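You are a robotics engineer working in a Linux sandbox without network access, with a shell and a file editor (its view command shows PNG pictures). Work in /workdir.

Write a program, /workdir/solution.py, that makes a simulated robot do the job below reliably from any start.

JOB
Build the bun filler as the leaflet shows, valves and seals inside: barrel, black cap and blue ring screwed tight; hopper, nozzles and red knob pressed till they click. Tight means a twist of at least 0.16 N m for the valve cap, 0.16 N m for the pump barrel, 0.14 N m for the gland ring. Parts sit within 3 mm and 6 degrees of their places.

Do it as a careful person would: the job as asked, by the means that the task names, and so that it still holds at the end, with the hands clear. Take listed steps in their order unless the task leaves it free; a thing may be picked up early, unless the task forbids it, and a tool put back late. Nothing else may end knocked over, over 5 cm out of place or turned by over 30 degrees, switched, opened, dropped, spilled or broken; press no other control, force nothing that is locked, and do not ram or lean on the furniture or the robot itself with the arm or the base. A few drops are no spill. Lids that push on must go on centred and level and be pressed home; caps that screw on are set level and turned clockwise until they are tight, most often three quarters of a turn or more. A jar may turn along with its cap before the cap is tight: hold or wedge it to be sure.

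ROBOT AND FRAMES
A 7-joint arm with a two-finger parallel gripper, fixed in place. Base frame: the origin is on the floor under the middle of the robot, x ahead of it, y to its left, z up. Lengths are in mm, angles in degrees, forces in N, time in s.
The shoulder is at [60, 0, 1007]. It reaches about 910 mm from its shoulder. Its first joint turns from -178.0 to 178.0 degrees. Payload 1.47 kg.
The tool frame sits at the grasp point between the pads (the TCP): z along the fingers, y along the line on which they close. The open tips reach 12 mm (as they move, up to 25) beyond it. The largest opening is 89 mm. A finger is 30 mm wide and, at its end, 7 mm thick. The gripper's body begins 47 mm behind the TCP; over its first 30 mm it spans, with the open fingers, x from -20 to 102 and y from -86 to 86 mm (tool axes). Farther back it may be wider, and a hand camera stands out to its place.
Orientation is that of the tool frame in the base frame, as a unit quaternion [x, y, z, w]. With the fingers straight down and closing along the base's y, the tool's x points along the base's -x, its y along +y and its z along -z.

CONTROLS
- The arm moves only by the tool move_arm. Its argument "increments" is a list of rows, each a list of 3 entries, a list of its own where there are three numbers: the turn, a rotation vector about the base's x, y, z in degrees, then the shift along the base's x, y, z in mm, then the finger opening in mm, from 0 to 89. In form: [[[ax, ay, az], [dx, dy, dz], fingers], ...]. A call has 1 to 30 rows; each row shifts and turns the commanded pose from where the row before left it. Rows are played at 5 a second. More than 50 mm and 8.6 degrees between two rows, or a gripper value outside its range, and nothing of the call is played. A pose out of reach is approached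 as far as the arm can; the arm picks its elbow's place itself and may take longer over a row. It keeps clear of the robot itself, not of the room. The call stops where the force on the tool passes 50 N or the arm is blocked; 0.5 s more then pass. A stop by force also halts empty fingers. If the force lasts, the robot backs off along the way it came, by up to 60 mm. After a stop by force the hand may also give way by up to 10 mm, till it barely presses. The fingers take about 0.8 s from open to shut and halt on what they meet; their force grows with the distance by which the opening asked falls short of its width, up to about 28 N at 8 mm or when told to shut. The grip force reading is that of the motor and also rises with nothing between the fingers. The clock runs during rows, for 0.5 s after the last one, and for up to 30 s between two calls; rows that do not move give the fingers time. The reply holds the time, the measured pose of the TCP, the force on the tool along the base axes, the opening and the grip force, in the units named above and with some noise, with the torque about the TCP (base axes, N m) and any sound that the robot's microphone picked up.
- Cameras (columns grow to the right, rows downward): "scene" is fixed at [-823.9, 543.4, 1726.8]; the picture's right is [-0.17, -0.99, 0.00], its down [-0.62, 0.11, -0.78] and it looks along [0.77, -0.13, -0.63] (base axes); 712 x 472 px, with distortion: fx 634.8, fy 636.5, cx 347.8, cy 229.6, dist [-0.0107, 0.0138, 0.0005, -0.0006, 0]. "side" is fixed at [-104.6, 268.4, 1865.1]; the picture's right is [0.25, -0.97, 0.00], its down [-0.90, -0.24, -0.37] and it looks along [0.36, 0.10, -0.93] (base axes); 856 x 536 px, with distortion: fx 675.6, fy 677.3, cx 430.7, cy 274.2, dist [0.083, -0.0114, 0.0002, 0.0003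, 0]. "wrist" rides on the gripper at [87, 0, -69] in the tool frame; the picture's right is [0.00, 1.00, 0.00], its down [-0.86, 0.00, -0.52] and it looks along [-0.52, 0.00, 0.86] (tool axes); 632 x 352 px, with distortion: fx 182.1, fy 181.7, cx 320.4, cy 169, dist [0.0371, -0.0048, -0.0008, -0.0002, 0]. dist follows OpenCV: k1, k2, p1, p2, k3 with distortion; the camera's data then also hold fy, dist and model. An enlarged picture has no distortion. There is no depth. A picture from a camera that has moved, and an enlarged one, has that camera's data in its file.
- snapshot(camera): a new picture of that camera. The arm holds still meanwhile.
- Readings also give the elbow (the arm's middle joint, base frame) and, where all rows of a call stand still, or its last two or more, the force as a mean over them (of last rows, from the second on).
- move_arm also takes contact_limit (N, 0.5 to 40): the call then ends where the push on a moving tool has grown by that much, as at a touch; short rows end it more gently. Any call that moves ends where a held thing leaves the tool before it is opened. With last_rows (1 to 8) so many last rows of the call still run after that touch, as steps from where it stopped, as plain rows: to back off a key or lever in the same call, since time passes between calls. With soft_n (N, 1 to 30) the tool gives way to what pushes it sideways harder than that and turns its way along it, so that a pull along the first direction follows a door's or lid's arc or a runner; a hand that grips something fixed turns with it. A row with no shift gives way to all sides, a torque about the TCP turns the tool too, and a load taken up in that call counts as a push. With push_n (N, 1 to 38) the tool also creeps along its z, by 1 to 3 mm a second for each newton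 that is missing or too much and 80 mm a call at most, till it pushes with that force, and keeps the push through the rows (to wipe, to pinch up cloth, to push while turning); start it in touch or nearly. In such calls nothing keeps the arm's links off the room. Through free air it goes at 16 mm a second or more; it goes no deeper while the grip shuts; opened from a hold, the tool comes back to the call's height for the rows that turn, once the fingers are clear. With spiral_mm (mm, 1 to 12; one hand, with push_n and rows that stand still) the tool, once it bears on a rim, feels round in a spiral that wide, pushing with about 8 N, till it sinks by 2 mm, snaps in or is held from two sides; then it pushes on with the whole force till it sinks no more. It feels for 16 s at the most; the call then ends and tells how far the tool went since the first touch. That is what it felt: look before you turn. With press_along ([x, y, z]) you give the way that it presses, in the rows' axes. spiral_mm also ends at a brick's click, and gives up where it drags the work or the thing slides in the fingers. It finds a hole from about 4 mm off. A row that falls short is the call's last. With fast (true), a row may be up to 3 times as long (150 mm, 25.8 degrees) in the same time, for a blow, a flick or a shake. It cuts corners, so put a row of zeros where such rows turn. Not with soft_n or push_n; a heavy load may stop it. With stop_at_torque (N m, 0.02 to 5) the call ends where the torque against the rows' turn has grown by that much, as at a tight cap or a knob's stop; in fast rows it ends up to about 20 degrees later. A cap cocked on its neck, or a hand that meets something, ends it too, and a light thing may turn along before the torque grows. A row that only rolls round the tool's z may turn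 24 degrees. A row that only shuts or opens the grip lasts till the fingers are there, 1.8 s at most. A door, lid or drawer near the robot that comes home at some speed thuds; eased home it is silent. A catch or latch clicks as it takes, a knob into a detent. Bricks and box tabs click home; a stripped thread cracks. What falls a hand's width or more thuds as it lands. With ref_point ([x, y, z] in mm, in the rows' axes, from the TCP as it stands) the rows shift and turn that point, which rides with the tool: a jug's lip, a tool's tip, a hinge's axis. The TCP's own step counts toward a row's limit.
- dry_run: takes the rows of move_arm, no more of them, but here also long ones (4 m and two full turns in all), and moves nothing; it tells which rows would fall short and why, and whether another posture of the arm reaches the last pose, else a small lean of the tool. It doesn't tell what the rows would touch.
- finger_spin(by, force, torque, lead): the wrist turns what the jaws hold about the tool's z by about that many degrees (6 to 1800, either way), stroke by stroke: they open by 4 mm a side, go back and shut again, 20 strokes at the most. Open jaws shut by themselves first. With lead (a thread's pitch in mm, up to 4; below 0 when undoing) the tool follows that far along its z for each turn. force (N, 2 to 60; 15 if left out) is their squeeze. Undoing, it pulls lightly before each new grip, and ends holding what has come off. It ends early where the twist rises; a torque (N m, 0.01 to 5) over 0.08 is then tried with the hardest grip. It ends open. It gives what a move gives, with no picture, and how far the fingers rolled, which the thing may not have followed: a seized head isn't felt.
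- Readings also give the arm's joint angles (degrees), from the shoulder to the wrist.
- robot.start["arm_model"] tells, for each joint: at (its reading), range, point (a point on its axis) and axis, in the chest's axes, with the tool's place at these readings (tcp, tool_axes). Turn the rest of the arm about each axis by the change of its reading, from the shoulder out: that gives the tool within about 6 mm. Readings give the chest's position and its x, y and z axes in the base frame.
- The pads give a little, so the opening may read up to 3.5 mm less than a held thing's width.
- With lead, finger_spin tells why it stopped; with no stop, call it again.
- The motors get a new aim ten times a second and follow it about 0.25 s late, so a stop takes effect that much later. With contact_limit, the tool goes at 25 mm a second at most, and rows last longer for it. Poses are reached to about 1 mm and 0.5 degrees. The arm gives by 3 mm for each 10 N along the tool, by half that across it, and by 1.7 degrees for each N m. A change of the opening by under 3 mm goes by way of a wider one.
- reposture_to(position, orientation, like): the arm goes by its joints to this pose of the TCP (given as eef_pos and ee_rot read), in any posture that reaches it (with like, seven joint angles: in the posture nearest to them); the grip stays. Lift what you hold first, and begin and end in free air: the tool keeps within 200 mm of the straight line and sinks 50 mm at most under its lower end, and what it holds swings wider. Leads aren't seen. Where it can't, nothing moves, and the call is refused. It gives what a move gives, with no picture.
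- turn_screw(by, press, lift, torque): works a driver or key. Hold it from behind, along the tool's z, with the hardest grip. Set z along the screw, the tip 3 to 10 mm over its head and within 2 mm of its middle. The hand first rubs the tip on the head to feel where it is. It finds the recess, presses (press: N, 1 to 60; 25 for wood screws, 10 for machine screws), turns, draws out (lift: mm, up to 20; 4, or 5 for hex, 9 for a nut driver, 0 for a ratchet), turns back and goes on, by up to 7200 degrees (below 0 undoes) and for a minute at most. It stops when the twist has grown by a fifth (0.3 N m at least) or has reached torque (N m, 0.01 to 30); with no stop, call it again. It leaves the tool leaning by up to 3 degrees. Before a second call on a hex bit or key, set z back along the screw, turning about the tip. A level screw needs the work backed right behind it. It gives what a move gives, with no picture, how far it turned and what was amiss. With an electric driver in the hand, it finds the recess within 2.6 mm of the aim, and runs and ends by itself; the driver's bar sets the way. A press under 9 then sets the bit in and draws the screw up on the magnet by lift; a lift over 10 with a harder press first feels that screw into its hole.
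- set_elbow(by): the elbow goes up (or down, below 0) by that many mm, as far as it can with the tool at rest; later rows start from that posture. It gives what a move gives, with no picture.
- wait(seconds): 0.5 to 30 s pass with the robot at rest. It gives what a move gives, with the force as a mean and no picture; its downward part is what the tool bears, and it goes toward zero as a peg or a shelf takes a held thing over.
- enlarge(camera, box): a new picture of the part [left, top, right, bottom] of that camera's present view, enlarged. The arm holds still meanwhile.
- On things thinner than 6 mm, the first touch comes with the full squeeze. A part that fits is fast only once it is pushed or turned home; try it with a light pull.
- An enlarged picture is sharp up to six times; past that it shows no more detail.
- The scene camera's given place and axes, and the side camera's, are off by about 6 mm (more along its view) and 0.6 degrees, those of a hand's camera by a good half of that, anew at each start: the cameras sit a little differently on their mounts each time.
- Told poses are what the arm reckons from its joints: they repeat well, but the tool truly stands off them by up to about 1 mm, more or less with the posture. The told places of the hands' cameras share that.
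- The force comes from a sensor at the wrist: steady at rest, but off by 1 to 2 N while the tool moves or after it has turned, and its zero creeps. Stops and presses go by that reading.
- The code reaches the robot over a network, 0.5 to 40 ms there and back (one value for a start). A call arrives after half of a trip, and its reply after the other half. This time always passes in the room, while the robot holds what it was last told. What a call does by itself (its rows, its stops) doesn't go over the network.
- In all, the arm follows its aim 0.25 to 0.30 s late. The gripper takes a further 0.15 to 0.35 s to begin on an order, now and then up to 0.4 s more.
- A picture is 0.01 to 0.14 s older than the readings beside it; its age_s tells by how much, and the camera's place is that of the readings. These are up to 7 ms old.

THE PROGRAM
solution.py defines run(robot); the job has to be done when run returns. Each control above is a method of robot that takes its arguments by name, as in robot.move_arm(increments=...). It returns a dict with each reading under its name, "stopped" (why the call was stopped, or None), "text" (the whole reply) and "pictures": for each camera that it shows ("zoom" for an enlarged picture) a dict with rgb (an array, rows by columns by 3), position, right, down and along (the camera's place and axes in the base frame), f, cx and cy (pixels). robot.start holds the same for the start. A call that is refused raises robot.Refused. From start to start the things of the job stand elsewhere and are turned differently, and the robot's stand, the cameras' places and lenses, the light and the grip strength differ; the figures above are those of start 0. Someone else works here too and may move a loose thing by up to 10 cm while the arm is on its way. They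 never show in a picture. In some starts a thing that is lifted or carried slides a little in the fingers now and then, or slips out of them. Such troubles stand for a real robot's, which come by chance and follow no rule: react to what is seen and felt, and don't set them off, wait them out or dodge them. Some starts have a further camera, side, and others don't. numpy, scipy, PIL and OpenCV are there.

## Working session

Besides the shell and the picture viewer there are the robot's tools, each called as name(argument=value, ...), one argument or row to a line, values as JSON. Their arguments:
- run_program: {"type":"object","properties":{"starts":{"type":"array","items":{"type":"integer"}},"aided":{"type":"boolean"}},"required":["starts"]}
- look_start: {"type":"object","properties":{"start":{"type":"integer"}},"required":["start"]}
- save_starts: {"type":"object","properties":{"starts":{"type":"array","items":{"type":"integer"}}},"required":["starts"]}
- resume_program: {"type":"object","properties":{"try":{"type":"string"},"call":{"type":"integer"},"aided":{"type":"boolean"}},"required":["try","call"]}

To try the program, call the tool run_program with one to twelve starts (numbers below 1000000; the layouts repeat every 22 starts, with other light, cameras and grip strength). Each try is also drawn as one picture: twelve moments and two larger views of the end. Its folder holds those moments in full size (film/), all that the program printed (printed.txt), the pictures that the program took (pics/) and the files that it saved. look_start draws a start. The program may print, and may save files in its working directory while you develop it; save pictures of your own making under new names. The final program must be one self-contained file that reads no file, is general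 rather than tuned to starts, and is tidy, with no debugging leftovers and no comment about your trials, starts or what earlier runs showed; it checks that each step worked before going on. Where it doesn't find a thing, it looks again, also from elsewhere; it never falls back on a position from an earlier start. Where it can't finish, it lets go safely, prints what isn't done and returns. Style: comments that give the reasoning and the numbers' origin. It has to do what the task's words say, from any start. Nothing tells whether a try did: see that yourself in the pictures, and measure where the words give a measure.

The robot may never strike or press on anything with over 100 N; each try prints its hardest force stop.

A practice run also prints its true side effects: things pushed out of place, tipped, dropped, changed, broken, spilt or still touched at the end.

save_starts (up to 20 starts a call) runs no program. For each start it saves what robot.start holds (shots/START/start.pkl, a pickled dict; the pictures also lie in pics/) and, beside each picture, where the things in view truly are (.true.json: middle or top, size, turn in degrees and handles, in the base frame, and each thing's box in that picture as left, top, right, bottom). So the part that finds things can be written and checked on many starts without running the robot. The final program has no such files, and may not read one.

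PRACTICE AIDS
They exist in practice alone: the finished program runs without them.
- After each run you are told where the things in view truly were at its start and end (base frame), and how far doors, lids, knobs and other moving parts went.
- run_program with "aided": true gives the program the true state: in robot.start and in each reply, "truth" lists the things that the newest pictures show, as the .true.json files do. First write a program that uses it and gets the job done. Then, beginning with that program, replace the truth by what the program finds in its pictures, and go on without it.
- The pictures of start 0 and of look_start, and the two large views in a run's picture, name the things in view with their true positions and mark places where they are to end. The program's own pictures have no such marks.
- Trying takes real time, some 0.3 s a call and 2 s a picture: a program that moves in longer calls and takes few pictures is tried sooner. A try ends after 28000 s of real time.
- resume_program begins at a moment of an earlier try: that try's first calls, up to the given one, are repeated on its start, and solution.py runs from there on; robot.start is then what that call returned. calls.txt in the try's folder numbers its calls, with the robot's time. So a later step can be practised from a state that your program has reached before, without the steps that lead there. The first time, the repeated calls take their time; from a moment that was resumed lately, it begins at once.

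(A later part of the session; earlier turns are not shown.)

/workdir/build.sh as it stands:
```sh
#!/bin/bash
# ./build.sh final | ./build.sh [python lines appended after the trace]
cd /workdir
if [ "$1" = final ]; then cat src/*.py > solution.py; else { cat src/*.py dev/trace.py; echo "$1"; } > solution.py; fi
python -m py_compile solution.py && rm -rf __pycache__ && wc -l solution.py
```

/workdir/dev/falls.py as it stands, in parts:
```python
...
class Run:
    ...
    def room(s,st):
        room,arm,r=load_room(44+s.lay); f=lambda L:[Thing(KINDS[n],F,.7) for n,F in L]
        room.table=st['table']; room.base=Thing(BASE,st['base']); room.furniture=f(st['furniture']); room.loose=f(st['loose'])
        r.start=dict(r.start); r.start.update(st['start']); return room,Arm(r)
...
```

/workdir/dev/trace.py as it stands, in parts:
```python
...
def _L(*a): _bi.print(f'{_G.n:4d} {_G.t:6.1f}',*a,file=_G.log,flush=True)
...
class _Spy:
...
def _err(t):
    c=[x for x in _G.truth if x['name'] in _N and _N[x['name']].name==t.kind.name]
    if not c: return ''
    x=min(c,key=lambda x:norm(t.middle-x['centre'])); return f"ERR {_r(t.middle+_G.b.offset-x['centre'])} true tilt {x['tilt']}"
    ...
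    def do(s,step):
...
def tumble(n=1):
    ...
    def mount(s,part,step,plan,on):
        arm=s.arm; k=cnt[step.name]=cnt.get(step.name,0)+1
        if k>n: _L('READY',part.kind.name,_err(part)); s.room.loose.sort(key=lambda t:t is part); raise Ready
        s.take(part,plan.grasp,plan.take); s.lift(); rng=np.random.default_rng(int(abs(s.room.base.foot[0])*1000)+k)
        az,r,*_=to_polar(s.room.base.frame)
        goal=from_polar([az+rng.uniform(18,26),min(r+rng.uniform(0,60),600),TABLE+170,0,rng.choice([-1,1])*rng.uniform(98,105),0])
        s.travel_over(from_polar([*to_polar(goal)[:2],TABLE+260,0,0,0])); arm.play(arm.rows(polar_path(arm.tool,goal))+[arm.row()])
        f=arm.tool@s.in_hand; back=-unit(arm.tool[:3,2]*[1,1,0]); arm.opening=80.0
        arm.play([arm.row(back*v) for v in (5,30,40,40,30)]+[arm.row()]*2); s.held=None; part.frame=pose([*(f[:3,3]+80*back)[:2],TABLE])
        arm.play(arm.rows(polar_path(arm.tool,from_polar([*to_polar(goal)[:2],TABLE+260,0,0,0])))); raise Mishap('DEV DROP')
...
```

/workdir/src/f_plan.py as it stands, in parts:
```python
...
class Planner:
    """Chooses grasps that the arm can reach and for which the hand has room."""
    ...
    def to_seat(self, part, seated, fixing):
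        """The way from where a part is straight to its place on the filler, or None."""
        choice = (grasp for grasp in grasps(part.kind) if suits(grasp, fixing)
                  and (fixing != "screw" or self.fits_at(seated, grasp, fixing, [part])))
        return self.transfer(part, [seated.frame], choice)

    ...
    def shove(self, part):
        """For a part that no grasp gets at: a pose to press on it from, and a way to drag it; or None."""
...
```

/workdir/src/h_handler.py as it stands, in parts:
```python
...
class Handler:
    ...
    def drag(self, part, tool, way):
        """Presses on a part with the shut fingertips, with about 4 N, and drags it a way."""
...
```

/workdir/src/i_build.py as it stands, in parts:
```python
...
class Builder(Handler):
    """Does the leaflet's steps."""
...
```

run_program(
  starts=[44,45,46,57,49,51],
  aided=true,
)

```text
start 44: the program ran to its end; ended at 219 s after 153 calls; force stops 0; side effects: filler lid was dropped, not set down; picture: runs/027_start44/film.png
truly, at the start (base frame, mm): bun filler base middle [334.0, 444.0, 776.0], turned -57.0 degrees; poppet valve middle [625.0, 156.0, 766.0], turned 89.0 degrees; sealing ring middle [-4.0, 577.0, 758.0], turned -49.0 degrees; poppet valve middle [387.0, 76.0, 758.0], turned -146.0 degrees; sealing ring middle [48.0, 516.0, 758.0], turned -49.0 degrees; pump piston middle [594.0, 242.0, 810.0], turned -43.0 degrees; hopper lid middle [127.0, 570.0, 764.0], turned -49.0 degrees; filling nozzle middle [579.0, -26.0, 747.0], turned 26.0 degrees; filling nozzle middle [270.0, 198.0, 777.0], turned -51.0 degrees; valve cap middle [611.0, 104.0, 763.0], turned 12.0 degrees; pump barrel middle [255.0, 265.0, 785.0], turned -64.0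 degrees; gland ring middle [460.0, 67.0, 754.0], turned 33.0 degrees; plunger knob middle [648.0, 436.0, 753.0], turned 159.0 degrees; custard hopper middle [-53.0, 708.0, 795.0], turned 56.0 degrees; grey parts board middle [88.0, 623.0, 749.0], turned -49.0 degrees; bun filler leaflet middle [437.0, 636.0, 873.0], turned -45.0 degrees
truly, at the end (base frame, mm): bun filler base middle [334.0, 444.0, 776.0], turned -57.0 degrees; poppet valve middle [625.0, 156.0, 766.0], turned 89.0 degrees; sealing ring middle [-4.0, 577.0, 758.0], turned -49.0 degrees; poppet valve middle [387.0, 76.0, 758.0], turned -146.0 degrees; sealing ring middle [50.0, 517.0, 758.0], turned -46.0 degrees; pump piston middle [594.0, 242.0, 810.0], turned -43.0 degrees; hopper lid middle [203.0, 506.0, 766.0], turned 4.0 degrees; filling nozzle middle [579.0, -26.0, 747.0], turned 26.0 degrees; filling nozzle middle [270.0, 198.0, 777.0], turned -51.0 degrees; valve cap middle [611.0, 104.0, 763.0], turned 12.0 degrees; pump barrel middle [255.0, 265.0, 785.0], turned -64.0 degrees; gland ring middle [460.0, 67.0, 754.0], turned 33.0 degrees; plunger knob middle [648.0, 436.0, 753.0], turned 159.0 degrees; custard hopper middle [-53.0, 708.0, 795.0], turned 56.0 degrees; bun filler leaflet middle [469.0, 647.0, 873.0], turned -38.0 degrees; grey parts board middle [88.0, 623.0, 749.0], turned -49.0 degrees
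4 lines; The bun filler is built.

start 45: the program ran to its end; ended at 219 s after 155 calls; force stops 0; side effects: filler lid was dropped, not set down; picture: runs/027_start45/film.png
truly, at the start (base frame, mm): bun filler base middle [378.0, 426.0, 776.0], turned 121.0 degrees; poppet valve middle [563.0, 185.0, 766.0], turned 59.0 degrees; sealing ring middle [33.0, 555.0, 758.0], turned -48.0 degrees; poppet valve middle [721.0, 434.0, 758.0], turned -73.0 degrees; sealing ring middle [87.0, 495.0, 758.0], turned -48.0 degrees; pump piston middle [639.0, 283.0, 810.0], turned -43.0 degrees; hopper lid middle [165.0, 551.0, 764.0], turned -48.0 degrees; filling nozzle middle [703.0, 271.0, 785.0], turned 40.0 degrees; filling nozzle middle [517.0, 273.0, 785.0], turned -154.0 degrees; valve cap middle [458.0, 116.0, 755.0], turned 14.0 degrees; pump barrel middle [282.0, 302.0, 785.0], turned -52.0 degrees; gland ring middle [636.0, 39.0, 748.0], turned -89.0 degrees; plunger knob middle [572.0, 266.0, 760.0], turned 127.0 degrees; custard hopper middle [221.0, 835.0, 795.0], turned -72.0 degrees; grey fittings board middle [577.0, 231.0, 749.0], turned -43.0 degrees
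truly, at the end (base frame, mm): bun filler base middle [378.0, 426.0, 776.0], turned 121.0 degrees; poppet valve middle [563.0, 185.0, 766.0], turned 59.0 degrees; sealing ring middle [33.0, 555.0, 758.0], turned -48.0 degrees; poppet valve middle [721.0, 434.0, 758.0], turned -73.0 degrees; sealing ring middle [87.0, 495.0, 758.0], turned -48.0 degrees; pump piston middle [639.0, 283.0, 810.0], turned -43.0 degrees; hopper lid middle [249.0, 548.0, 764.0], turned -86.0 degrees; filling nozzle middle [703.0, 271.0, 785.0], turned 40.0 degrees; filling nozzle middle [517.0, 273.0, 785.0], turned -154.0 degrees; valve cap middle [458.0, 116.0, 755.0], turned 14.0 degrees; pump barrel middle [282.0, 302.0, 785.0], turned -52.0 degrees; gland ring middle [636.0, 39.0, 748.0], turned -89.0 degrees; plunger knob middle [572.0, 266.0, 760.0], turned 127.0 degrees; custard hopper middle [221.0, 835.0, 795.0], turned -72.0 degrees; grey parts board middle [124.0, 603.0, 749.0], turned -48.0 degrees; bun filler leaflet middle [549.0, 641.0, 873.0], turned -43.0 degrees
4 lines; The bun filler is built.

start 46: the program ran to its end; ended at 219 s after 154 calls; force stops 0; side effects: none; picture: runs/027_start46/film.png
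truly, at the start (base frame, mm): bun filler base middle [312.0, 417.0, 776.0], turned 48.0 degrees; poppet valve middle [726.0, 272.0, 766.0], turned 37.0 degrees; sealing ring middle [51.0, 593.0, 758.0], turned -49.0 degrees; poppet valve middle [506.0, 54.0, 758.0], turned 162.0 degrees; sealing ring middle [104.0, 532.0, 758.0], turned -49.0 degrees; pump piston middle [665.0, 274.0, 810.0], turned -42.0 degrees; hopper lid middle [203.0, 580.0, 764.0], turned -162.0 degrees; filling nozzle middle [424.0, 361.0, 777.0], turned -63.0 degrees; filling nozzle middle [542.0, 138.0, 785.0], turned -21.0 degrees; valve cap middle [549.0, 198.0, 763.0], turned -119.0 degrees; pump barrel middle [668.0, 114.0, 793.0], turned 174.0 degrees; gland ring middle [575.0, -6.0, 748.0], turned 101.0 degrees; plunger knob middle [521.0, 398.0, 753.0], turned -14.0 degrees; custard hopper middle [215.0, 791.0, 795.0], turned 134.0 degrees; grey parts board middle [143.0, 639.0, 749.0], turned -49.0 degrees
truly, at the end (base frame, mm): bun filler base middle [312.0, 417.0, 776.0], turned 48.0 degrees; poppet valve middle [726.0, 272.0, 766.0], turned 37.0 degrees; sealing ring middle [51.0, 593.0, 758.0], turned -49.0 degrees; poppet valve middle [506.0, 54.0, 758.0], turned 162.0 degrees; sealing ring middle [114.0, 544.0, 755.0], turned -49.0 degrees; pump piston middle [665.0, 274.0, 810.0], turned -42.0 degrees; hopper lid middle [216.0, 526.0, 764.0], turned -117.0 degrees; filling nozzle middle [424.0, 361.0, 777.0], turned -63.0 degrees; filling nozzle middle [542.0, 138.0, 785.0], turned -21.0 degrees; valve cap middle [549.0, 198.0, 763.0], turned -119.0 degrees; pump barrel middle [668.0, 114.0, 793.0], turned 174.0 degrees; gland ring middle [575.0, -6.0, 748.0],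 turned 101.0 degrees; plunger knob middle [521.0, 398.0, 753.0], turned -14.0 degrees; custard hopper middle [215.0, 791.0, 795.0], turned 134.0 degrees; grey parts board middle [143.0, 639.0, 749.0], turned -49.0 degrees; bun filler leaflet middle [555.0, 631.0, 873.0], turned -46.0 degrees
4 lines; The bun filler is built.

start 57: the program ran to its end; ended at 226 s after 150 calls; force stops 0; side effects: filler lid was dropped, not set down; picture: runs/027_start57/film.png
truly, at the start (base frame, mm): bun filler base middle [408.0, 446.0, 776.0], turned 53.0 degrees; poppet valve middle [653.0, 100.0, 758.0], turned 119.0 degrees; sealing ring middle [99.0, 619.0, 758.0], turned -32.0 degrees; poppet valve middle [578.0, 463.0, 766.0], turned -121.0 degrees; sealing ring middle [167.0, 576.0, 758.0], turned -32.0 degrees; pump piston middle [631.0, 341.0, 810.0], turned -45.0 degrees; hopper lid middle [272.0, 682.0, 764.0], turned -36.0 degrees; filling nozzle middle [379.0, 210.0, 746.0], turned -42.0 degrees; filling nozzle middle [673.0, 302.0, 785.0], turned -67.0 degrees; valve cap middle [541.0, 93.0, 755.0], turned -36.0 degrees; pump barrel middle [653.0, 220.0, 793.0], turned -166.0 degrees; gland ring middle [576.0, 295.0, 756.0], turned -48.0 degrees; plunger knob middle [580.0, 154.0, 760.0], turned -110.0 degrees; custard hopper middle [110.0, 766.0, 803.0], turned -69.0 degrees; grey fittings board middle [567.0, 291.0, 749.0], turned -45.0 degrees
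truly, at the end (base frame, mm): bun filler base middle [408.0, 446.0, 776.0], turned 53.0 degrees; poppet valve middle [653.0, 100.0, 758.0], turned 119.0 degrees; sealing ring middle [99.0, 619.0, 758.0], turned -32.0 degrees; poppet valve middle [578.0, 463.0, 766.0], turned -121.0 degrees; sealing ring middle [170.0, 581.0, 758.0], turned -36.0 degrees; pump piston middle [631.0, 341.0, 810.0], turned -45.0 degrees; hopper lid middle [184.0, 608.0, 773.0], turned -70.0 degrees; filling nozzle middle [379.0, 210.0, 746.0], turned -42.0 degrees; filling nozzle middle [673.0, 302.0, 785.0], turned -67.0 degrees; valve cap middle [541.0, 93.0, 755.0], turned -36.0 degrees; pump barrel middle [653.0, 220.0, 793.0], turned -166.0 degrees; gland ring middle [576.0, 295.0, 756.0], turned -48.0 degrees; plunger knob middle [580.0, 154.0, 760.0], turned -110.0 degrees; custard hopper middle [110.0, 766.0, 803.0], turned -69.0 degrees; grey parts board middle [173.0, 690.0, 749.0], turned -32.0 degrees
4 lines; The bun filler is built.

start 49: the program ran to its end; ended at 219 s after 153 calls; force stops 0; side effects: filler lid was dropped, not set down; picture: runs/027_start49/film.png
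truly, at the start (base frame, mm): bun filler base middle [411.0, 477.0, 776.0], turned 11.0 degrees; poppet valve middle [692.0, 116.0, 758.0], turned 94.0 degrees; sealing ring middle [112.0, 604.0, 758.0], turned -43.0 degrees; poppet valve middle [340.0, 283.0, 758.0], turned -29.0 degrees; sealing ring middle [170.0, 549.0, 758.0], turned -43.0 degrees; pump piston middle [678.0, 332.0, 810.0], turned -46.0 degrees; hopper lid middle [56.0, 707.0, 763.0], turned -33.0 degrees; filling nozzle middle [612.0, 166.0, 785.0], turned -115.0 degrees; filling nozzle middle [703.0, 218.0, 785.0], turned -94.0 degrees; valve cap middle [762.0, 252.0, 763.0], turned -101.0 degrees; pump barrel middle [397.0, 237.0, 785.0], turned 92.0 degrees; gland ring middle [651.0, 391.0, 756.0], turned -63.0 degrees; plunger knob middle [516.0, 128.0, 753.0], turned -38.0 degrees; custard hopper middle [181.0, 806.0, 803.0], turned 123.0 degrees; grey fittings board middle [614.0, 283.0, 749.0], turned -46.0 degrees
truly, at the end (base frame, mm): bun filler base middle [411.0, 477.0, 776.0], turned 11.0 degrees; poppet valve middle [692.0, 116.0, 758.0], turned 94.0 degrees; sealing ring middle [111.0, 609.0, 758.0], turned -49.0 degrees; poppet valve middle [340.0, 283.0, 758.0], turned -29.0 degrees; sealing ring middle [164.0, 575.0, 755.0], turned -165.0 degrees; pump piston middle [678.0, 332.0, 810.0], turned -46.0 degrees; hopper lid middle [167.0, 600.0, 773.0], turned 161.0 degrees; filling nozzle middle [612.0, 166.0, 785.0], turned -115.0 degrees; filling nozzle middle [703.0, 218.0, 785.0], turned -94.0 degrees; valve cap middle [762.0, 252.0, 763.0], turned -101.0 degrees; pump barrel middle [397.0, 237.0, 785.0], turned 92.0 degrees; gland ring middle [651.0, 391.0,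 756.0], turned -63.0 degrees; plunger knob middle [516.0, 128.0, 753.0], turned -38.0 degrees; custard hopper middle [181.0, 806.0, 803.0], turned 123.0 degrees; grey parts board middle [198.0, 660.0, 749.0], turned -43.0 degrees
4 lines; The bun filler is built.

start 51: the program ran to its end; ended at 229 s after 156 calls; force stops 0; side effects: filler lid was dropped, not set down; picture: runs/027_start51/film.png
truly, at the start (base frame, mm): bun filler base middle [517.0, 254.0, 776.0], turned 111.0 degrees; poppet valve middle [334.0, 165.0, 758.0], turned -16.0 degrees; sealing ring middle [349.0, 574.0, 758.0], turned -81.0 degrees; poppet valve middle [344.0, 271.0, 758.0], turned -36.0 degrees; sealing ring middle [361.0, 495.0, 758.0], turned -81.0 degrees; pump piston middle [525.0, -40.0, 810.0], turned -86.0 degrees; hopper lid middle [503.0, 534.0, 764.0], turned 10.0 degrees; filling nozzle middle [372.0, -2.0, 785.0], turned 118.0 degrees; filling nozzle middle [545.0, -146.0, 785.0], turned -155.0 degrees; valve cap middle [473.0, -66.0, 763.0], turned -145.0 degrees; pump barrel middle [347.0, 80.0, 793.0], turned -119.0 degrees; gland ring middle [634.0, -20.0, 748.0], turned -133.0 degrees; plunger knob middle [707.0, 9.0, 753.0], turned 142.0 degrees; custard hopper middle [587.0, 710.0, 795.0], turned 9.0 degrees; grey fittings board middle [444.0, -36.0, 749.0], turned -86.0 degrees
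truly, at the end (base frame, mm): bun filler base middle [517.0, 254.0, 776.0], turned 111.0 degrees; poppet valve middle [334.0, 165.0, 758.0], turned -16.0 degrees; sealing ring middle [349.0, 575.0, 758.0], turned -81.0 degrees; poppet valve middle [344.0, 271.0, 758.0], turned -36.0 degrees; sealing ring middle [361.0, 495.0, 761.0], turned -81.0 degrees; pump piston middle [525.0, -40.0, 810.0], turned -86.0 degrees; hopper lid middle [389.0, 459.0, 772.0], turned -124.0 degrees; filling nozzle middle [372.0, -2.0, 785.0], turned 118.0 degrees; filling nozzle middle [545.0, -146.0, 785.0], turned -155.0 degrees; valve cap middle [473.0, -66.0, 763.0], turned -145.0 degrees; pump barrel middle [347.0, 80.0, 793.0], turned -119.0 degrees; gland ring middle [634.0, -20.0, 748.0], turned -133.0 degrees; plunger knob middle [707.0, 9.0, 753.0], turned 142.0 degrees; custard hopper middle [587.0, 710.0, 795.0], turned 9.0 degrees; grey parts board middle [451.0, 565.0, 749.0], turned -81.0 degrees
4 lines; The bun filler is built.
```

```bash
cd /workdir; for s in 44 45 46 57 49 51; do echo == $s; ./Q 027_start$s 78 | grep "READY\|DROP\|inspect" | awk '{print $1,$2,$(NF)}' | tr '\n' ';' ; echo; done; ./L 027_start45 92 102 | cut -c1-200
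```

```text
== 44
85 fit#9 0;98 PRINT DROP.;106 fit#12 0;106 fit#13 0;106 fit#14 0;119 PRINT DROP.;127 fit#17 0;127 fit#18 0;127 fit#19 0;127 fit#20 0;142 PRINT DROP.;150 fit#23 2;150 fit#24 2;150 fit#25 2;150 READY 2;
== 45
85 fit#9 0;100 PRINT DROP.;108 fit#11 0;108 fit#12 0;108 fit#13 0;108 fit#14 0;122 PRINT DROP.;131 fit#16 0;131 fit#17 0;131 fit#18 0;131 fit#19 0;144 PRINT DROP.;152 fit#21 0;152 fit#22 0;152 fit#23 0;152 READY 0;
== 46
85 fit#9 0;98 PRINT DROP.;106 fit#11 0;121 PRINT DROP.;129 fit#14 13;129 fit#15 13;129 fit#16 13;129 fit#17 13;143 PRINT DROP.;151 fit#19 9;151 fit#20 9;151 fit#21 9;151 READY 9;
== 57
85 fit#9 0;97 PRINT DROP.;105 fit#11 14;105 fit#12 14;105 fit#13 14;105 fit#14 14;119 PRINT DROP.;127 fit#16 10;127 fit#17 10;139 PRINT DROP.;147 fit#19 10;147 fit#20 10;147 fit#21 10;147 READY 10;
== 49
85 fit#9 9;98 PRINT DROP.;106 fit#11 0;106 fit#12 0;106 fit#13 0;106 fit#14 0;121 PRINT DROP.;129 fit#16 1;129 fit#17 1;129 fit#18 1;142 PRINT DROP.;150 fit#21 10;150 fit#22 10;150 fit#23 10;150 fit#24 10;150 READY 10;
== 51
85 fit#9 0;99 PRINT DROP.;107 fit#11 33;107 fit#12 33;122 PRINT DROP.;130 fit#14 33;130 fit#15 33;130 fit#16 33;130 fit#17 33;145 PRINT DROP.;153 fit#19 13;153 fit#20 13;153 fit#21 13;153 READY 13;
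92 m 1 [164.7,551.5,790.1] F [-0.1,0.1,-0.1] w 42.0 0.0
93 m 1 [164.7,550.5,790.3] F [-0.2,0.1,0.0] w 42.0 0.0
94 m 2 [164.7,550.6,790.4] F [-0.3,0.3,0.4] w 25.6 27.8
95 m 6 cont=10 [165.5,550.6,815.4] F [0.3,-0.1,-1.1] w 25.6 27.5
97 m 6 [220.9,514.5,999.8] F [0.1,-0.1,-1.2] w 25.6 28.0
98 m 15 [220.5,514.7,910.7] F [-0.1,0.0,-0.7] w 25.6 27.9
99 m 7 [81.9,558.2,910.0] F [0.0,0.0,-0.6] w 80.4 0.8
100 m 14 [221.3,513.7,1000.2] F [0.1,-0.2,-0.5] w 80.4 0.0
100 PRINT At the lid: DEV DROP.
102 m 5 [277.6,468.0,930.4] F [0.1,0.0,-0.1] w 80.4 0.0
```

View /workdir/runs/027_start45/film.png

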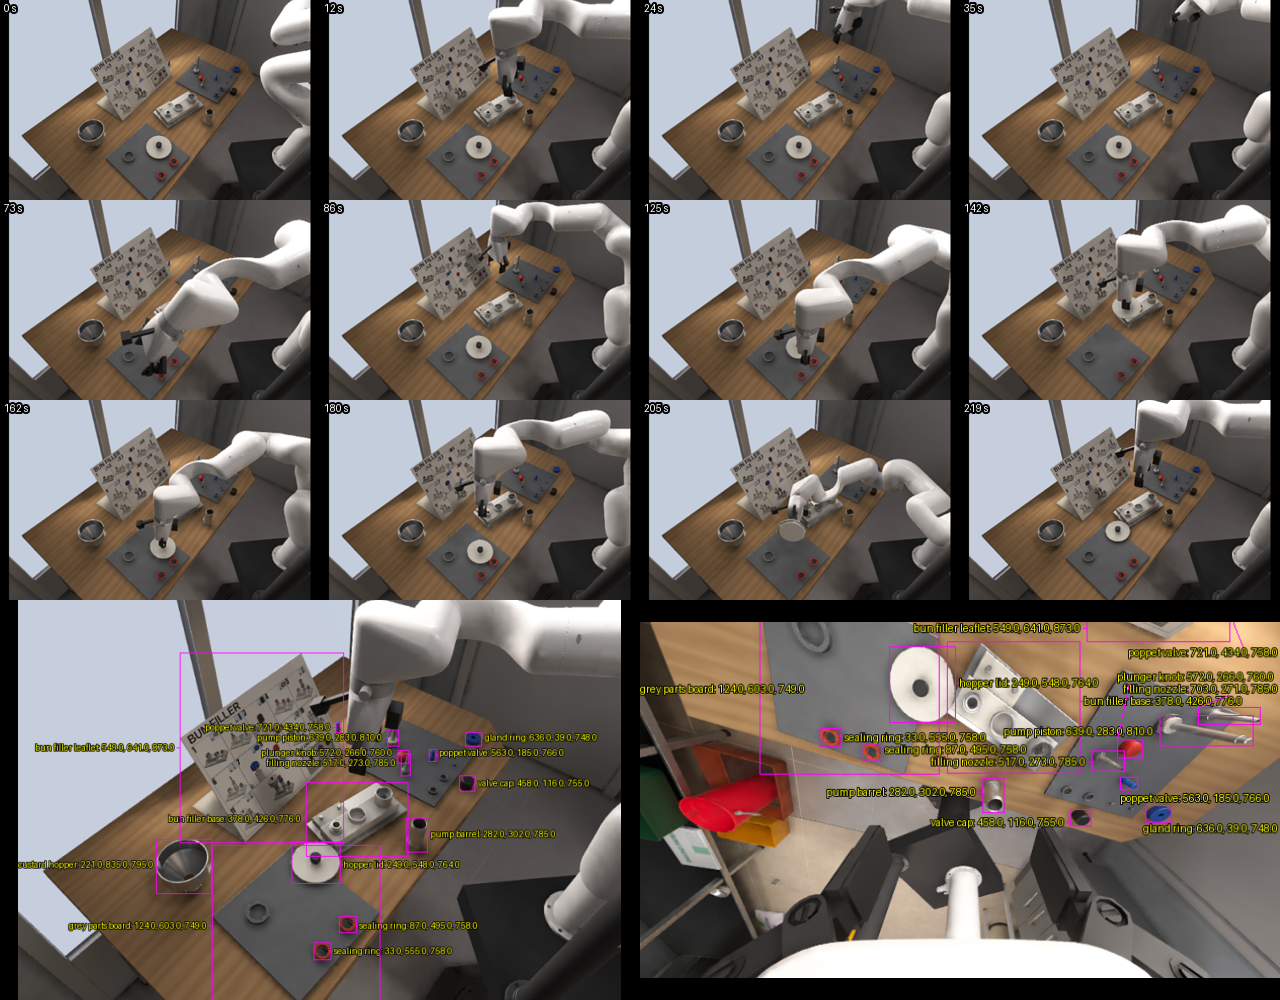

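```bash
cd /workdir && python - <<'E'
s=open('dev/trace.py').read()
s=s.replace("TABLE+170,0,rng.choice([-1,1])*rng.uniform(98,105),0])","TABLE+330,0,rng.choice([-1,1])*rng.uniform(135,145),0])").replace("TABLE+260,0,0,0]","TABLE+330,0,0,0]")
s=s.replace("for v in (5,30,40,40,30)","for v in (2,20,30,40,30)")
s+='''

def force_drag():
    """dev only: each step's part is dragged once, then only readied"""
    class Ready(Exception): pass
    cnt={}; to_seat=Planner.to_seat; cur=[None]
    def ts(s,part,seated,fixing):
        return to_seat(s,part,seated,fixing) if cnt.get(cur[0]) else None
    Planner.to_seat=ts; mr=Builder.make_room
    def make_room(s,part,step):
        if cnt.get(cur[0]): return mr(s,part,step)
        cnt[cur[0]]=1; sh=s.planner.shove(part); before=part.middle
        if sh: s.drag(part,*sh); _L('PRINT DRAGGED',part.kind.name,'way',np.round(sh[1]).tolist(),_err(part))
        return True
    Builder.make_room=make_room
    def mount(s,part,step,plan,on):
        _L('READY',part.kind.name,_err(part)); s.room.loose.sort(key=lambda t:t is part); raise Ready
    Builder.mount_part=mount; do=Builder.do
    def do2(s,step):
        cur[0]=step.name
        try: return do(s,step)
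        except Ready: return True
    Builder.do=do2
'''
open('dev/trace.py','w').write(s)
E
./build.sh "MAXREAL=5400; ONLY=[10]; tumble(3)"
```

```text
2277 solution.py
```

run_program(
  starts=[44,45,46,57],
  aided=true,
)

```text
start 44: the program ran to its end; ended at 256 s after 180 calls; force stops 0; side effects: filler lid was dropped, not set down; picture: runs/028_start44/film.png
truly, at the start (base frame, mm): bun filler base middle [334.0, 444.0, 776.0], turned -57.0 degrees; poppet valve middle [625.0, 156.0, 766.0], turned 89.0 degrees; sealing ring middle [-4.0, 577.0, 758.0], turned -49.0 degrees; poppet valve middle [387.0, 76.0, 758.0], turned -146.0 degrees; sealing ring middle [48.0, 516.0, 758.0], turned -49.0 degrees; pump piston middle [594.0, 242.0, 810.0], turned -43.0 degrees; hopper lid middle [127.0, 570.0, 764.0], turned -49.0 degrees; filling nozzle middle [579.0, -26.0, 747.0], turned 26.0 degrees; filling nozzle middle [270.0, 198.0, 777.0], turned -51.0 degrees; valve cap middle [611.0, 104.0, 763.0], turned 12.0 degrees; pump barrel middle [255.0, 265.0, 785.0], turned -64.0 degrees; gland ring middle [460.0, 67.0, 754.0], turned 33.0 degrees; plunger knob middle [648.0, 436.0, 753.0], turned 159.0 degrees; custard hopper middle [-53.0, 708.0, 795.0], turned 56.0 degrees; grey parts board middle [88.0, 623.0, 749.0], turned -49.0 degrees; bun filler leaflet middle [437.0, 636.0, 873.0], turned -45.0 degrees
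truly, at the end (base frame, mm): bun filler base middle [334.0, 444.0, 776.0], turned -57.0 degrees; poppet valve middle [625.0, 156.0, 766.0], turned 89.0 degrees; poppet valve middle [387.0, 76.0, 758.0], turned -146.0 degrees; sealing ring middle [37.0, 510.0, 756.0], turned -55.0 degrees; pump piston middle [594.0, 242.0, 810.0], turned -43.0 degrees; hopper lid middle [-55.0, 553.0, 766.0], turned -96.0 degrees; filling nozzle middle [579.0, -26.0, 747.0], turned 26.0 degrees; filling nozzle middle [270.0, 198.0, 777.0], turned -51.0 degrees; valve cap middle [611.0, 104.0, 763.0], turned 12.0 degrees; pump barrel middle [255.0, 265.0, 785.0], turned -64.0 degrees; gland ring middle [460.0, 67.0, 754.0], turned 33.0 degrees; plunger knob middle [648.0, 436.0, 753.0], turned 159.0 degrees; custard hopper middle [-53.0, 708.0, 795.0], turned 56.0 degrees; grey parts board middle [88.0, 623.0, 749.0], turned -49.0 degrees
6 lines; The bun filler is built.

start 45: the program ran to its end; ended at 242 s after 170 calls; force stops 0; side effects: filler lid was dropped, not set down; picture: runs/028_start45/film.png
truly, at the start (base frame, mm): bun filler base middle [378.0, 426.0, 776.0], turned 121.0 degrees; poppet valve middle [563.0, 185.0, 766.0], turned 59.0 degrees; sealing ring middle [33.0, 555.0, 758.0], turned -48.0 degrees; poppet valve middle [721.0, 434.0, 758.0], turned -73.0 degrees; sealing ring middle [87.0, 495.0, 758.0], turned -48.0 degrees; pump piston middle [639.0, 283.0, 810.0], turned -43.0 degrees; hopper lid middle [165.0, 551.0, 764.0], turned -48.0 degrees; filling nozzle middle [703.0, 271.0, 785.0], turned 40.0 degrees; filling nozzle middle [517.0, 273.0, 785.0], turned -154.0 degrees; valve cap middle [458.0, 116.0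, 755.0], turned 14.0 degrees; pump barrel middle [282.0, 302.0, 785.0], turned -52.0 degrees; gland ring middle [636.0, 39.0, 748.0], turned -89.0 degrees; plunger knob middle [572.0, 266.0, 760.0], turned 127.0 degrees; custard hopper middle [221.0, 835.0, 795.0], turned -72.0 degrees; grey fittings board middle [577.0, 231.0, 749.0], turned -43.0 degrees
truly, at the end (base frame, mm): bun filler base middle [378.0, 426.0, 776.0], turned 121.0 degrees; poppet valve middle [563.0, 185.0, 766.0], turned 59.0 degrees; sealing ring middle [29.0, 565.0, 751.0], turned -40.0 degrees; poppet valve middle [721.0, 434.0, 758.0], turned -73.0 degrees; sealing ring middle [85.0, 494.0, 759.0], turned -52.0 degrees; pump piston middle [639.0, 283.0, 810.0], turned -43.0 degrees; hopper lid middle [97.0, 564.0, 767.0], turned -48.0 degrees; filling nozzle middle [703.0, 271.0, 785.0], turned 40.0 degrees; filling nozzle middle [517.0, 273.0, 785.0], turned -154.0 degrees; valve cap middle [458.0, 116.0, 755.0], turned 14.0 degrees; pump barrel middle [282.0, 302.0, 785.0], turned -52.0 degrees; gland ring middle [636.0, 39.0, 748.0], turned -89.0 degrees; plunger knob middle [572.0, 266.0, 760.0], turned 127.0 degrees; custard hopper middle [221.0, 835.0, 795.0], turned -72.0 degrees; grey parts board middle [124.0, 603.0, 749.0], turned -48.0 degrees
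5 lines; The bun filler is built.

start 46: the program ran to its end; ended at 292 s after 215 calls; force stops 0; side effects: none; picture: runs/028_start46/film.png
truly, at the start (base frame, mm): bun filler base middle [312.0, 417.0, 776.0], turned 48.0 degrees; poppet valve middle [726.0, 272.0, 766.0], turned 37.0 degrees; sealing ring middle [51.0, 593.0, 758.0], turned -49.0 degrees; poppet valve middle [506.0, 54.0, 758.0], turned 162.0 degrees; sealing ring middle [104.0, 532.0, 758.0], turned -49.0 degrees; pump piston middle [665.0, 274.0, 810.0], turned -42.0 degrees; hopper lid middle [203.0, 580.0, 764.0], turned -162.0 degrees; filling nozzle middle [424.0, 361.0, 777.0], turned -63.0 degrees; filling nozzle middle [542.0, 138.0, 785.0], turned -21.0 degrees; valve cap middle [549.0, 198.0, 763.0], turned -119.0 degrees; pump barrel middle [668.0, 114.0, 793.0], turned 174.0 degrees; gland ring middle [575.0, -6.0, 748.0], turned 101.0 degrees; plunger knob middle [521.0, 398.0, 753.0], turned -14.0 degrees; custard hopper middle [215.0, 791.0, 795.0], turned 134.0 degrees; grey parts board middle [143.0, 639.0, 749.0], turned -49.0 degrees
truly, at the end (base frame, mm): bun filler base middle [312.0, 417.0, 776.0], turned 48.0 degrees; poppet valve middle [726.0, 272.0, 766.0], turned 37.0 degrees; sealing ring middle [51.0, 593.0, 758.0], turned -49.0 degrees; poppet valve middle [506.0, 54.0, 758.0], turned 162.0 degrees; sealing ring middle [104.0, 532.0, 758.0], turned -49.0 degrees; pump piston middle [665.0, 274.0, 810.0], turned -42.0 degrees; hopper lid middle [122.0, 646.0, 764.0], turned 113.0 degrees; filling nozzle middle [424.0, 361.0, 777.0], turned -63.0 degrees; filling nozzle middle [542.0, 138.0, 785.0], turned -21.0 degrees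; valve cap middle [549.0, 198.0, 763.0], turned -119.0 degrees; pump barrel middle [668.0, 114.0, 793.0], turned 174.0 degrees; gland ring middle [575.0, -6.0, 748.0], turned 101.0 degrees; plunger knob middle [521.0, 398.0, 753.0], turned -14.0 degrees; custard hopper middle [215.0, 791.0, 795.0], turned 134.0 degrees; grey parts board middle [143.0, 639.0, 749.0], turned -49.0 degrees
5 lines; The bun filler is built.

start 57: the program ran to its end; ended at 300 s after 194 calls; force stops 0; side effects: filler lid was dropped, not set down; picture: runs/028_start57/film.png
truly, at the start (base frame, mm): bun filler base middle [408.0, 446.0, 776.0], turned 53.0 degrees; poppet valve middle [653.0, 100.0, 758.0], turned 119.0 degrees; sealing ring middle [99.0, 619.0, 758.0], turned -32.0 degrees; poppet valve middle [578.0, 463.0, 766.0], turned -121.0 degrees; sealing ring middle [167.0, 576.0, 758.0], turned -32.0 degrees; pump piston middle [631.0, 341.0, 810.0], turned -45.0 degrees; hopper lid middle [272.0, 682.0, 764.0], turned -36.0 degrees; filling nozzle middle [379.0, 210.0, 746.0], turned -42.0 degrees; filling nozzle middle [673.0, 302.0, 785.0], turned -67.0 degrees; valve cap middle [541.0, 93.0, 755.0], turned -36.0 degrees; pump barrel middle [653.0, 220.0, 793.0], turned -166.0 degrees; gland ring middle [576.0, 295.0, 756.0], turned -48.0 degrees; plunger knob middle [580.0, 154.0, 760.0], turned -110.0 degrees; custard hopper middle [110.0, 766.0, 803.0], turned -69.0 degrees; grey fittings board middle [567.0, 291.0, 749.0], turned -45.0 degrees
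truly, at the end (base frame, mm): bun filler base middle [408.0, 446.0, 776.0], turned 53.0 degrees; poppet valve middle [653.0, 100.0, 758.0], turned 119.0 degrees; sealing ring middle [99.0, 619.0, 758.0], turned -32.0 degrees; poppet valve middle [578.0, 463.0, 766.0], turned -121.0 degrees; sealing ring middle [165.0, 584.0, 756.0], turned -32.0 degrees; pump piston middle [631.0, 341.0, 810.0], turned -45.0 degrees; hopper lid middle [230.0, 466.0, 760.0], turned 47.0 degrees; filling nozzle middle [379.0, 210.0, 746.0], turned -42.0 degrees; filling nozzle middle [673.0, 302.0, 785.0], turned -67.0 degrees; valve cap middle [541.0, 93.0, 755.0], turned -36.0 degrees; pump barrel middle [653.0, 220.0, 793.0], turned -166.0 degrees; gland ring middle [576.0, 295.0, 756.0], turned -48.0 degrees; plunger knob middle [580.0, 154.0, 760.0], turned -110.0 degrees; custard hopper middle [110.0, 766.0, 803.0], turned -69.0 degrees; grey fittings board middle [567.0, 291.0, 749.0], turned -45.0 degrees
5 lines; The bun filler is built.
```

```bash
cd /workdir && for s in 46 57; do echo == $s; ./Q 028_start$s 90 | grep -v find_parts | cut -c1-150; done; ./build.sh "MAXREAL=5400; ONLY=[0,2,5,7,8,11]; force_drag()"
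```

```text
== 46
97 . move_a 19 [165.7,526,1070.1] F [0.1,-0.2,0.1] w 79.7 0.1 !! heard: thud
97 PRINT At the lid: DEV DROP.
105 fit#12 inspect lid score 0.19 foot [224.9,514,745.9] tilt 14.1 ERR [-16.1,5.4,1.5] true tilt 6
105 fit#13 inspect lid score 0.28 foot [223.7,518.2,779.1] tilt 174.5 ERR [-14.2,10.6,2.2] true tilt 6
105 fit#14 inspect lid score 0.75 foot [234.1,510.6,745] tilt 5.8 ERR [-1.7,0.6,1] true tilt 6
105 > to_seat p0 w26 tilt 0 g[0,0,41.9] c0 take [71,537,787,0,5,-3] o42 c0.3 put [63,427,943,0,0,0] o42 c0.4 cpu 0.2
120 . move_a 19 [120.1,534.7,1070.5] F [-0.3,0.3,-0.1] w 79.7 0 !! heard: thud
120 PRINT At the lid: DEV DROP.
128 fit#16 inspect lid score 0.02 foot [171.2,529.7,739.4] tilt 4.1 ERR [-146.7,-44.7,-1.5] true tilt 169
128 fit#17 inspect lid score 0.05 foot [174.3,515.1,752.3] tilt 24.8 ERR [-137.8,-57.2,9.9] true tilt 169
128 PRINT The lid isn't where it was; looking for it.
142 fit#18 inspect lid score 0.54 foot [315.5,575.8,776.2] tilt 169.9 ERR [-1.5,-0.2,2.6] true tilt 169
142 > to_seat None cpu 0
142 > aside None cpu 0
142 > aside None cpu 0.4
142 > shove ([64,671,803,0,0,0],[0,0,0]) cpu 1.1
170 fit#19 inspect lid score 0.36 foot [315.1,576.1,773.1] tilt 167.1 ERR [-1.2,-0.4,-2.4] true tilt 155
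170 fit#20 inspect lid score 0.49 foot [318,577.8,773.7] tilt 154.9 ERR [-2.1,0.9,-0.7] true tilt 155
170 fit#21 inspect lid score 0.54 foot [318.7,578.3,776.2] tilt 156.1 ERR [-0.8,0.9,1.8] true tilt 155
170 > to_seat None cpu 0
170 > aside None cpu 0
170 > aside p90 w10 tilt 30 g[63.5,-0,4.8] c1.9 take [69,584,798,54,-39,-53] o26 c3.3 put [83,637,808,166,-62,3] o26 c3.5 cpu 0.7
200 fit#24 inspect lid score 0.12 foot [195.5,624.8,776.2] tilt 37.2 ERR [13.3,-6.3,26] true tilt 0
200 fit#25 inspect lid score 0.15 foot [207.8,628.9,770.7] tilt 35.1 ERR [25.7,-1.3,20.8] true tilt 0
200 fit#26 inspect lid score 0.18 foot [203.4,629.3,764.6] tilt 37.9 ERR [23.1,1.2,14.2] true tilt 0
200 fit#27 inspect lid score 0.78 foot [188.2,625.4,748.4] tilt 0.2 ERR [-1.7,0.6,1.5] true tilt 0
200 > to_seat p0 w26 tilt 0 g[0,0,41.9] c0 take [78,638,790,-20,0,0] o42 c0.1 put [63,427,943,0,0,0] o42 c0.4 cpu 0.1
204 PRINT At the lid: the lid has been moved.
212 fit#29 inspect lid score 0.03 foot [188,627.2,749] tilt 10.8 ERR [67.7,-20.2,1.8] true tilt 0
212 fit#30 inspect lid score 0.05 foot [189.4,625.8,766.9] tilt 20.8 ERR [65.5,-14.3,18.9] true tilt 0
212 fit#31 inspect lid score 0.73 foot [121.6,645.4,748.3] tilt 0.6 ERR [-1.1,-0.4,1.4] true tilt 0
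212 > to_seat p0 w26 tilt 0 g[0,0,41.9] c0 take [85,648,790,-0,1,0] o42 c0 put [63,427,943,0,0,0] o42 c0.4 cpu 0.1
212 READY lid ERR [-1.1,-0.4,1.4] true tilt 0
215 PRINT The bun filler is built.
== 57
99 . move_a 19 [215.8,555.2,1069.7] F [0.5,-0.3,-0.5] w 80.1 0 !! heard: thud
99 PRINT At the lid: DEV DROP.
107 fit#11 inspect lid score 0.07 foot [267.4,542.3,741.2] tilt 5.4 ERR [-31.9,7,2.2] true tilt 0
107 fit#12 inspect lid score 0.12 foot [270.1,549.3,770.2] tilt 25.7 ERR [-21.5,13,29.5] true tilt 0
107 fit#13 inspect lid score 0.23 foot [290.4,536.1,742.8] tilt 15.4 ERR [-12.4,1.7,3.2] true tilt 0
107 fit#14 inspect lid score 0.81 foot [298.1,534.6,740.8] tilt 0.1 ERR [-0.3,0.5,1.8] true tilt 0
107 > to_seat p0 w26 tilt 0 g[0,0,41.9] c0 take [66,585,783,0,-0,0] o42 c0 put [54,500,943,0,0,0] o42 c0.1 cpu 0
119 . move_a 19 [247.7,569.9,1070] F [-1.3,0.2,-0.7] w 79.4 0.1 !! heard: thud
119 PRINT At the lid: DEV DROP.
127 fit#16 inspect lid score 0.34 foot [198.8,595.2,750.3] tilt 8.1 ERR [-0.2,-2.6,-4.9] true tilt 10
127 fit#17 inspect lid score 0.81 foot [196.9,598.3,757.2] tilt 9.6 ERR [-0.7,0.3,2] true tilt 10
127 > to_seat p0 w26 tilt 0 g[0,0,41.9] c0 take [77,620,798,-27,4,9] o42 c0.2 put [54,500,943,0,0,0] o42 c0.1 cpu 0
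139 . move_a 19 [250.1,536.9,1070.3] F [0.1,-0.1,-0.3] w 79.4 0.1 !! heard: thud
139 PRINT At the lid: DEV DROP.
147 fit#20 inspect lid score 0.03 foot [296.8,522.3,741.1] tilt 5.9 ERR [-132.4,113,-12] true tilt 149
147 fit#21 inspect lid score 0.05 foot [299.3,520.4,775.7] tilt 177.4 ERR [-131,111.5,-10.3] true tilt 149
147 fit#22 inspect lid score 0.07 foot [307.3,519.4,761.2] tilt 11.8 ERR [-119.7,111.1,7.9] true tilt 149
147 fit#23 inspect lid score 0.14 foot [332.9,494.7,809.4] tilt 49.1 ERR [-87.5,79.2,50.8] true tilt 149
147 PRINT The lid isn't where it was; looking for it.
161 fit#25 inspect lid score 0.47 foot [435.2,402.5,783] tilt 149.6 ERR [-1,0.4,-0.7] true tilt 149
161 > to_seat None cpu 0
161 > aside None cpu 0.1
161 > aside p90 w10 tilt 30 g[63.5,-11,4.8] c2.5 take [53,545,811,-9,-59,10] o18 c4.7 put [75,517,802,160,-59,15] o26 c3.4 cpu 2
191 fit#28 inspect lid score 0.12 foot [234.9,465.2,763.9] tilt 30.1 ERR [9.6,-6.4,18.7] true tilt 5
191 fit#29 inspect lid score 0.15 foot [233.6,468.2,772.3] tilt 30.3 ERR [10.8,-0.3,27] true tilt 5
191 fit#30 inspect lid score 0.40 foot [229.6,467,748.4] tilt 7.2 ERR [0.9,0.7,5.3] true tilt 5
191 fit#31 inspect lid score 0.80 foot [229.7,466.6,745.1] tilt 4.5 ERR [-0.1,0.4,2.1] true tilt 5
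191 > to_seat p0 w26 tilt 0 g[0,0,41.9] c0 take [70,494,787,1,3,-3] o42 c0.2 put [54,500,943,-0,0,0] o42 c0.1 cpu 0
191 READY lid ERR [-0.1,0.4,2.1] true tilt 5
194 PRINT The bun filler is built.
2277 solution.py
```

run_program(
  starts=[44,49],
  aided=true,
)

```text
start 44: the program ran to its end; ended at 616 s after 446 calls; force stops 0; side effects: none; picture: runs/029_start44/film.png
truly, at the start (base frame, mm): bun filler base middle [334.0, 444.0, 776.0], turned -57.0 degrees; poppet valve middle [625.0, 156.0, 766.0], turned 89.0 degrees; sealing ring middle [-4.0, 577.0, 758.0], turned -49.0 degrees; poppet valve middle [387.0, 76.0, 758.0], turned -146.0 degrees; sealing ring middle [48.0, 516.0, 758.0], turned -49.0 degrees; pump piston middle [594.0, 242.0, 810.0], turned -43.0 degrees; hopper lid middle [127.0, 570.0, 764.0], turned -49.0 degrees; filling nozzle middle [579.0, -26.0, 747.0], turned 26.0 degrees; filling nozzle middle [270.0, 198.0, 777.0], turned -51.0 degrees; valve cap middle [611.0, 104.0, 763.0], turned 12.0 degrees; pump barrel middle [255.0, 265.0, 785.0], turned -64.0 degrees; gland ring middle [460.0, 67.0, 754.0], turned 33.0 degrees; plunger knob middle [648.0, 436.0, 753.0], turned 159.0 degrees; custard hopper middle [-53.0, 708.0, 795.0], turned 56.0 degrees; grey parts board middle [88.0, 623.0, 749.0], turned -49.0 degrees; bun filler leaflet middle [437.0, 636.0, 873.0], turned -45.0 degrees
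truly, at the end (base frame, mm): bun filler base middle [334.0, 444.0, 776.0], turned -57.0 degrees; poppet valve middle [625.0, 156.0, 766.0], turned 89.0 degrees; sealing ring middle [-4.0, 577.0, 758.0], turned -49.0 degrees; poppet valve middle [481.0, 260.0, 766.0], turned -72.0 degrees; sealing ring middle [48.0, 516.0, 758.0], turned -49.0 degrees; pump piston middle [594.0, 241.0, 810.0], turned -43.0 degrees; hopper lid middle [127.0, 570.0, 764.0], turned -49.0 degrees; filling nozzle middle [200.0, 421.0, 777.0], turned 46.0 degrees; filling nozzle middle [270.0, 198.0, 777.0], turned -51.0 degrees; valve cap middle [521.0, 180.0, 763.0], turned -8.0 degrees; pump barrel middle [201.0, 624.0, 793.0], turned -25.0 degrees; gland ring middle [459.0, 58.0, 753.0], turned 35.0 degrees; plunger knob middle [651.0, 408.0, 753.0], turned 159.0 degrees; custard hopper middle [-53.0, 708.0, 795.0], turned 56.0 degrees; bun filler leaflet middle [437.0, 636.0, 873.0], turned -45.0 degrees; grey parts board middle [88.0, 623.0, 749.0], turned -49.0 degrees
2 lines; The bun filler is built.

start 49: the program ran to its end; ended at 506 s after 476 calls; force stops 0; side effects: filler barrel on the floor; picture: runs/029_start49/film.png
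truly, at the start (base frame, mm): bun filler base middle [411.0, 477.0, 776.0], turned 11.0 degrees; poppet valve middle [692.0, 116.0, 758.0], turned 94.0 degrees; sealing ring middle [112.0, 604.0, 758.0], turned -43.0 degrees; poppet valve middle [340.0, 283.0, 758.0], turned -29.0 degrees; sealing ring middle [170.0, 549.0, 758.0], turned -43.0 degrees; pump piston middle [678.0, 332.0, 810.0], turned -46.0 degrees; hopper lid middle [56.0, 707.0, 763.0], turned -33.0 degrees; filling nozzle middle [612.0, 166.0, 785.0], turned -115.0 degrees; filling nozzle middle [703.0, 218.0, 785.0], turned -94.0 degrees; valve cap middle [762.0, 252.0, 763.0], turned -101.0 degrees; pump barrel middle [397.0, 237.0, 785.0], turned 92.0 degrees; gland ring middle [651.0, 391.0, 756.0], turned -63.0 degrees; plunger knob middle [516.0, 128.0, 753.0], turned -38.0 degrees; custard hopper middle [181.0, 806.0, 803.0], turned 123.0 degrees; grey fittings board middle [614.0, 283.0, 749.0], turned -46.0 degrees
truly, at the end (base frame, mm): bun filler base middle [411.0, 477.0, 776.0], turned 11.0 degrees; poppet valve middle [692.0, 116.0, 758.0], turned 94.0 degrees; sealing ring middle [112.0, 604.0, 758.0], turned -43.0 degrees; poppet valve middle [381.0, 361.0, 758.0], turned 38.0 degrees; sealing ring middle [170.0, 549.0, 758.0], turned -43.0 degrees; pump piston middle [678.0, 332.0, 810.0], turned -46.0 degrees; hopper lid middle [56.0, 707.0, 763.0], turned -33.0 degrees; filling nozzle middle [612.0, 166.0, 785.0], turned -115.0 degrees; filling nozzle middle [703.0, 218.0, 785.0], turned -94.0 degrees; valve cap middle [561.0, 319.0, 763.0], turned -86.0 degrees; pump barrel middle [324.0, -694.0, 20.0], turned -98.0 degrees; gland ring middle [651.0, 391.0, 756.0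], turned -63.0 degrees; plunger knob middle [516.0, 128.0, 753.0], turned -38.0 degrees; custard hopper middle [181.0, 806.0, 803.0], turned 123.0 degrees
17 lines; Not done: barrel, blue ring, red knob, first nozzle.
```

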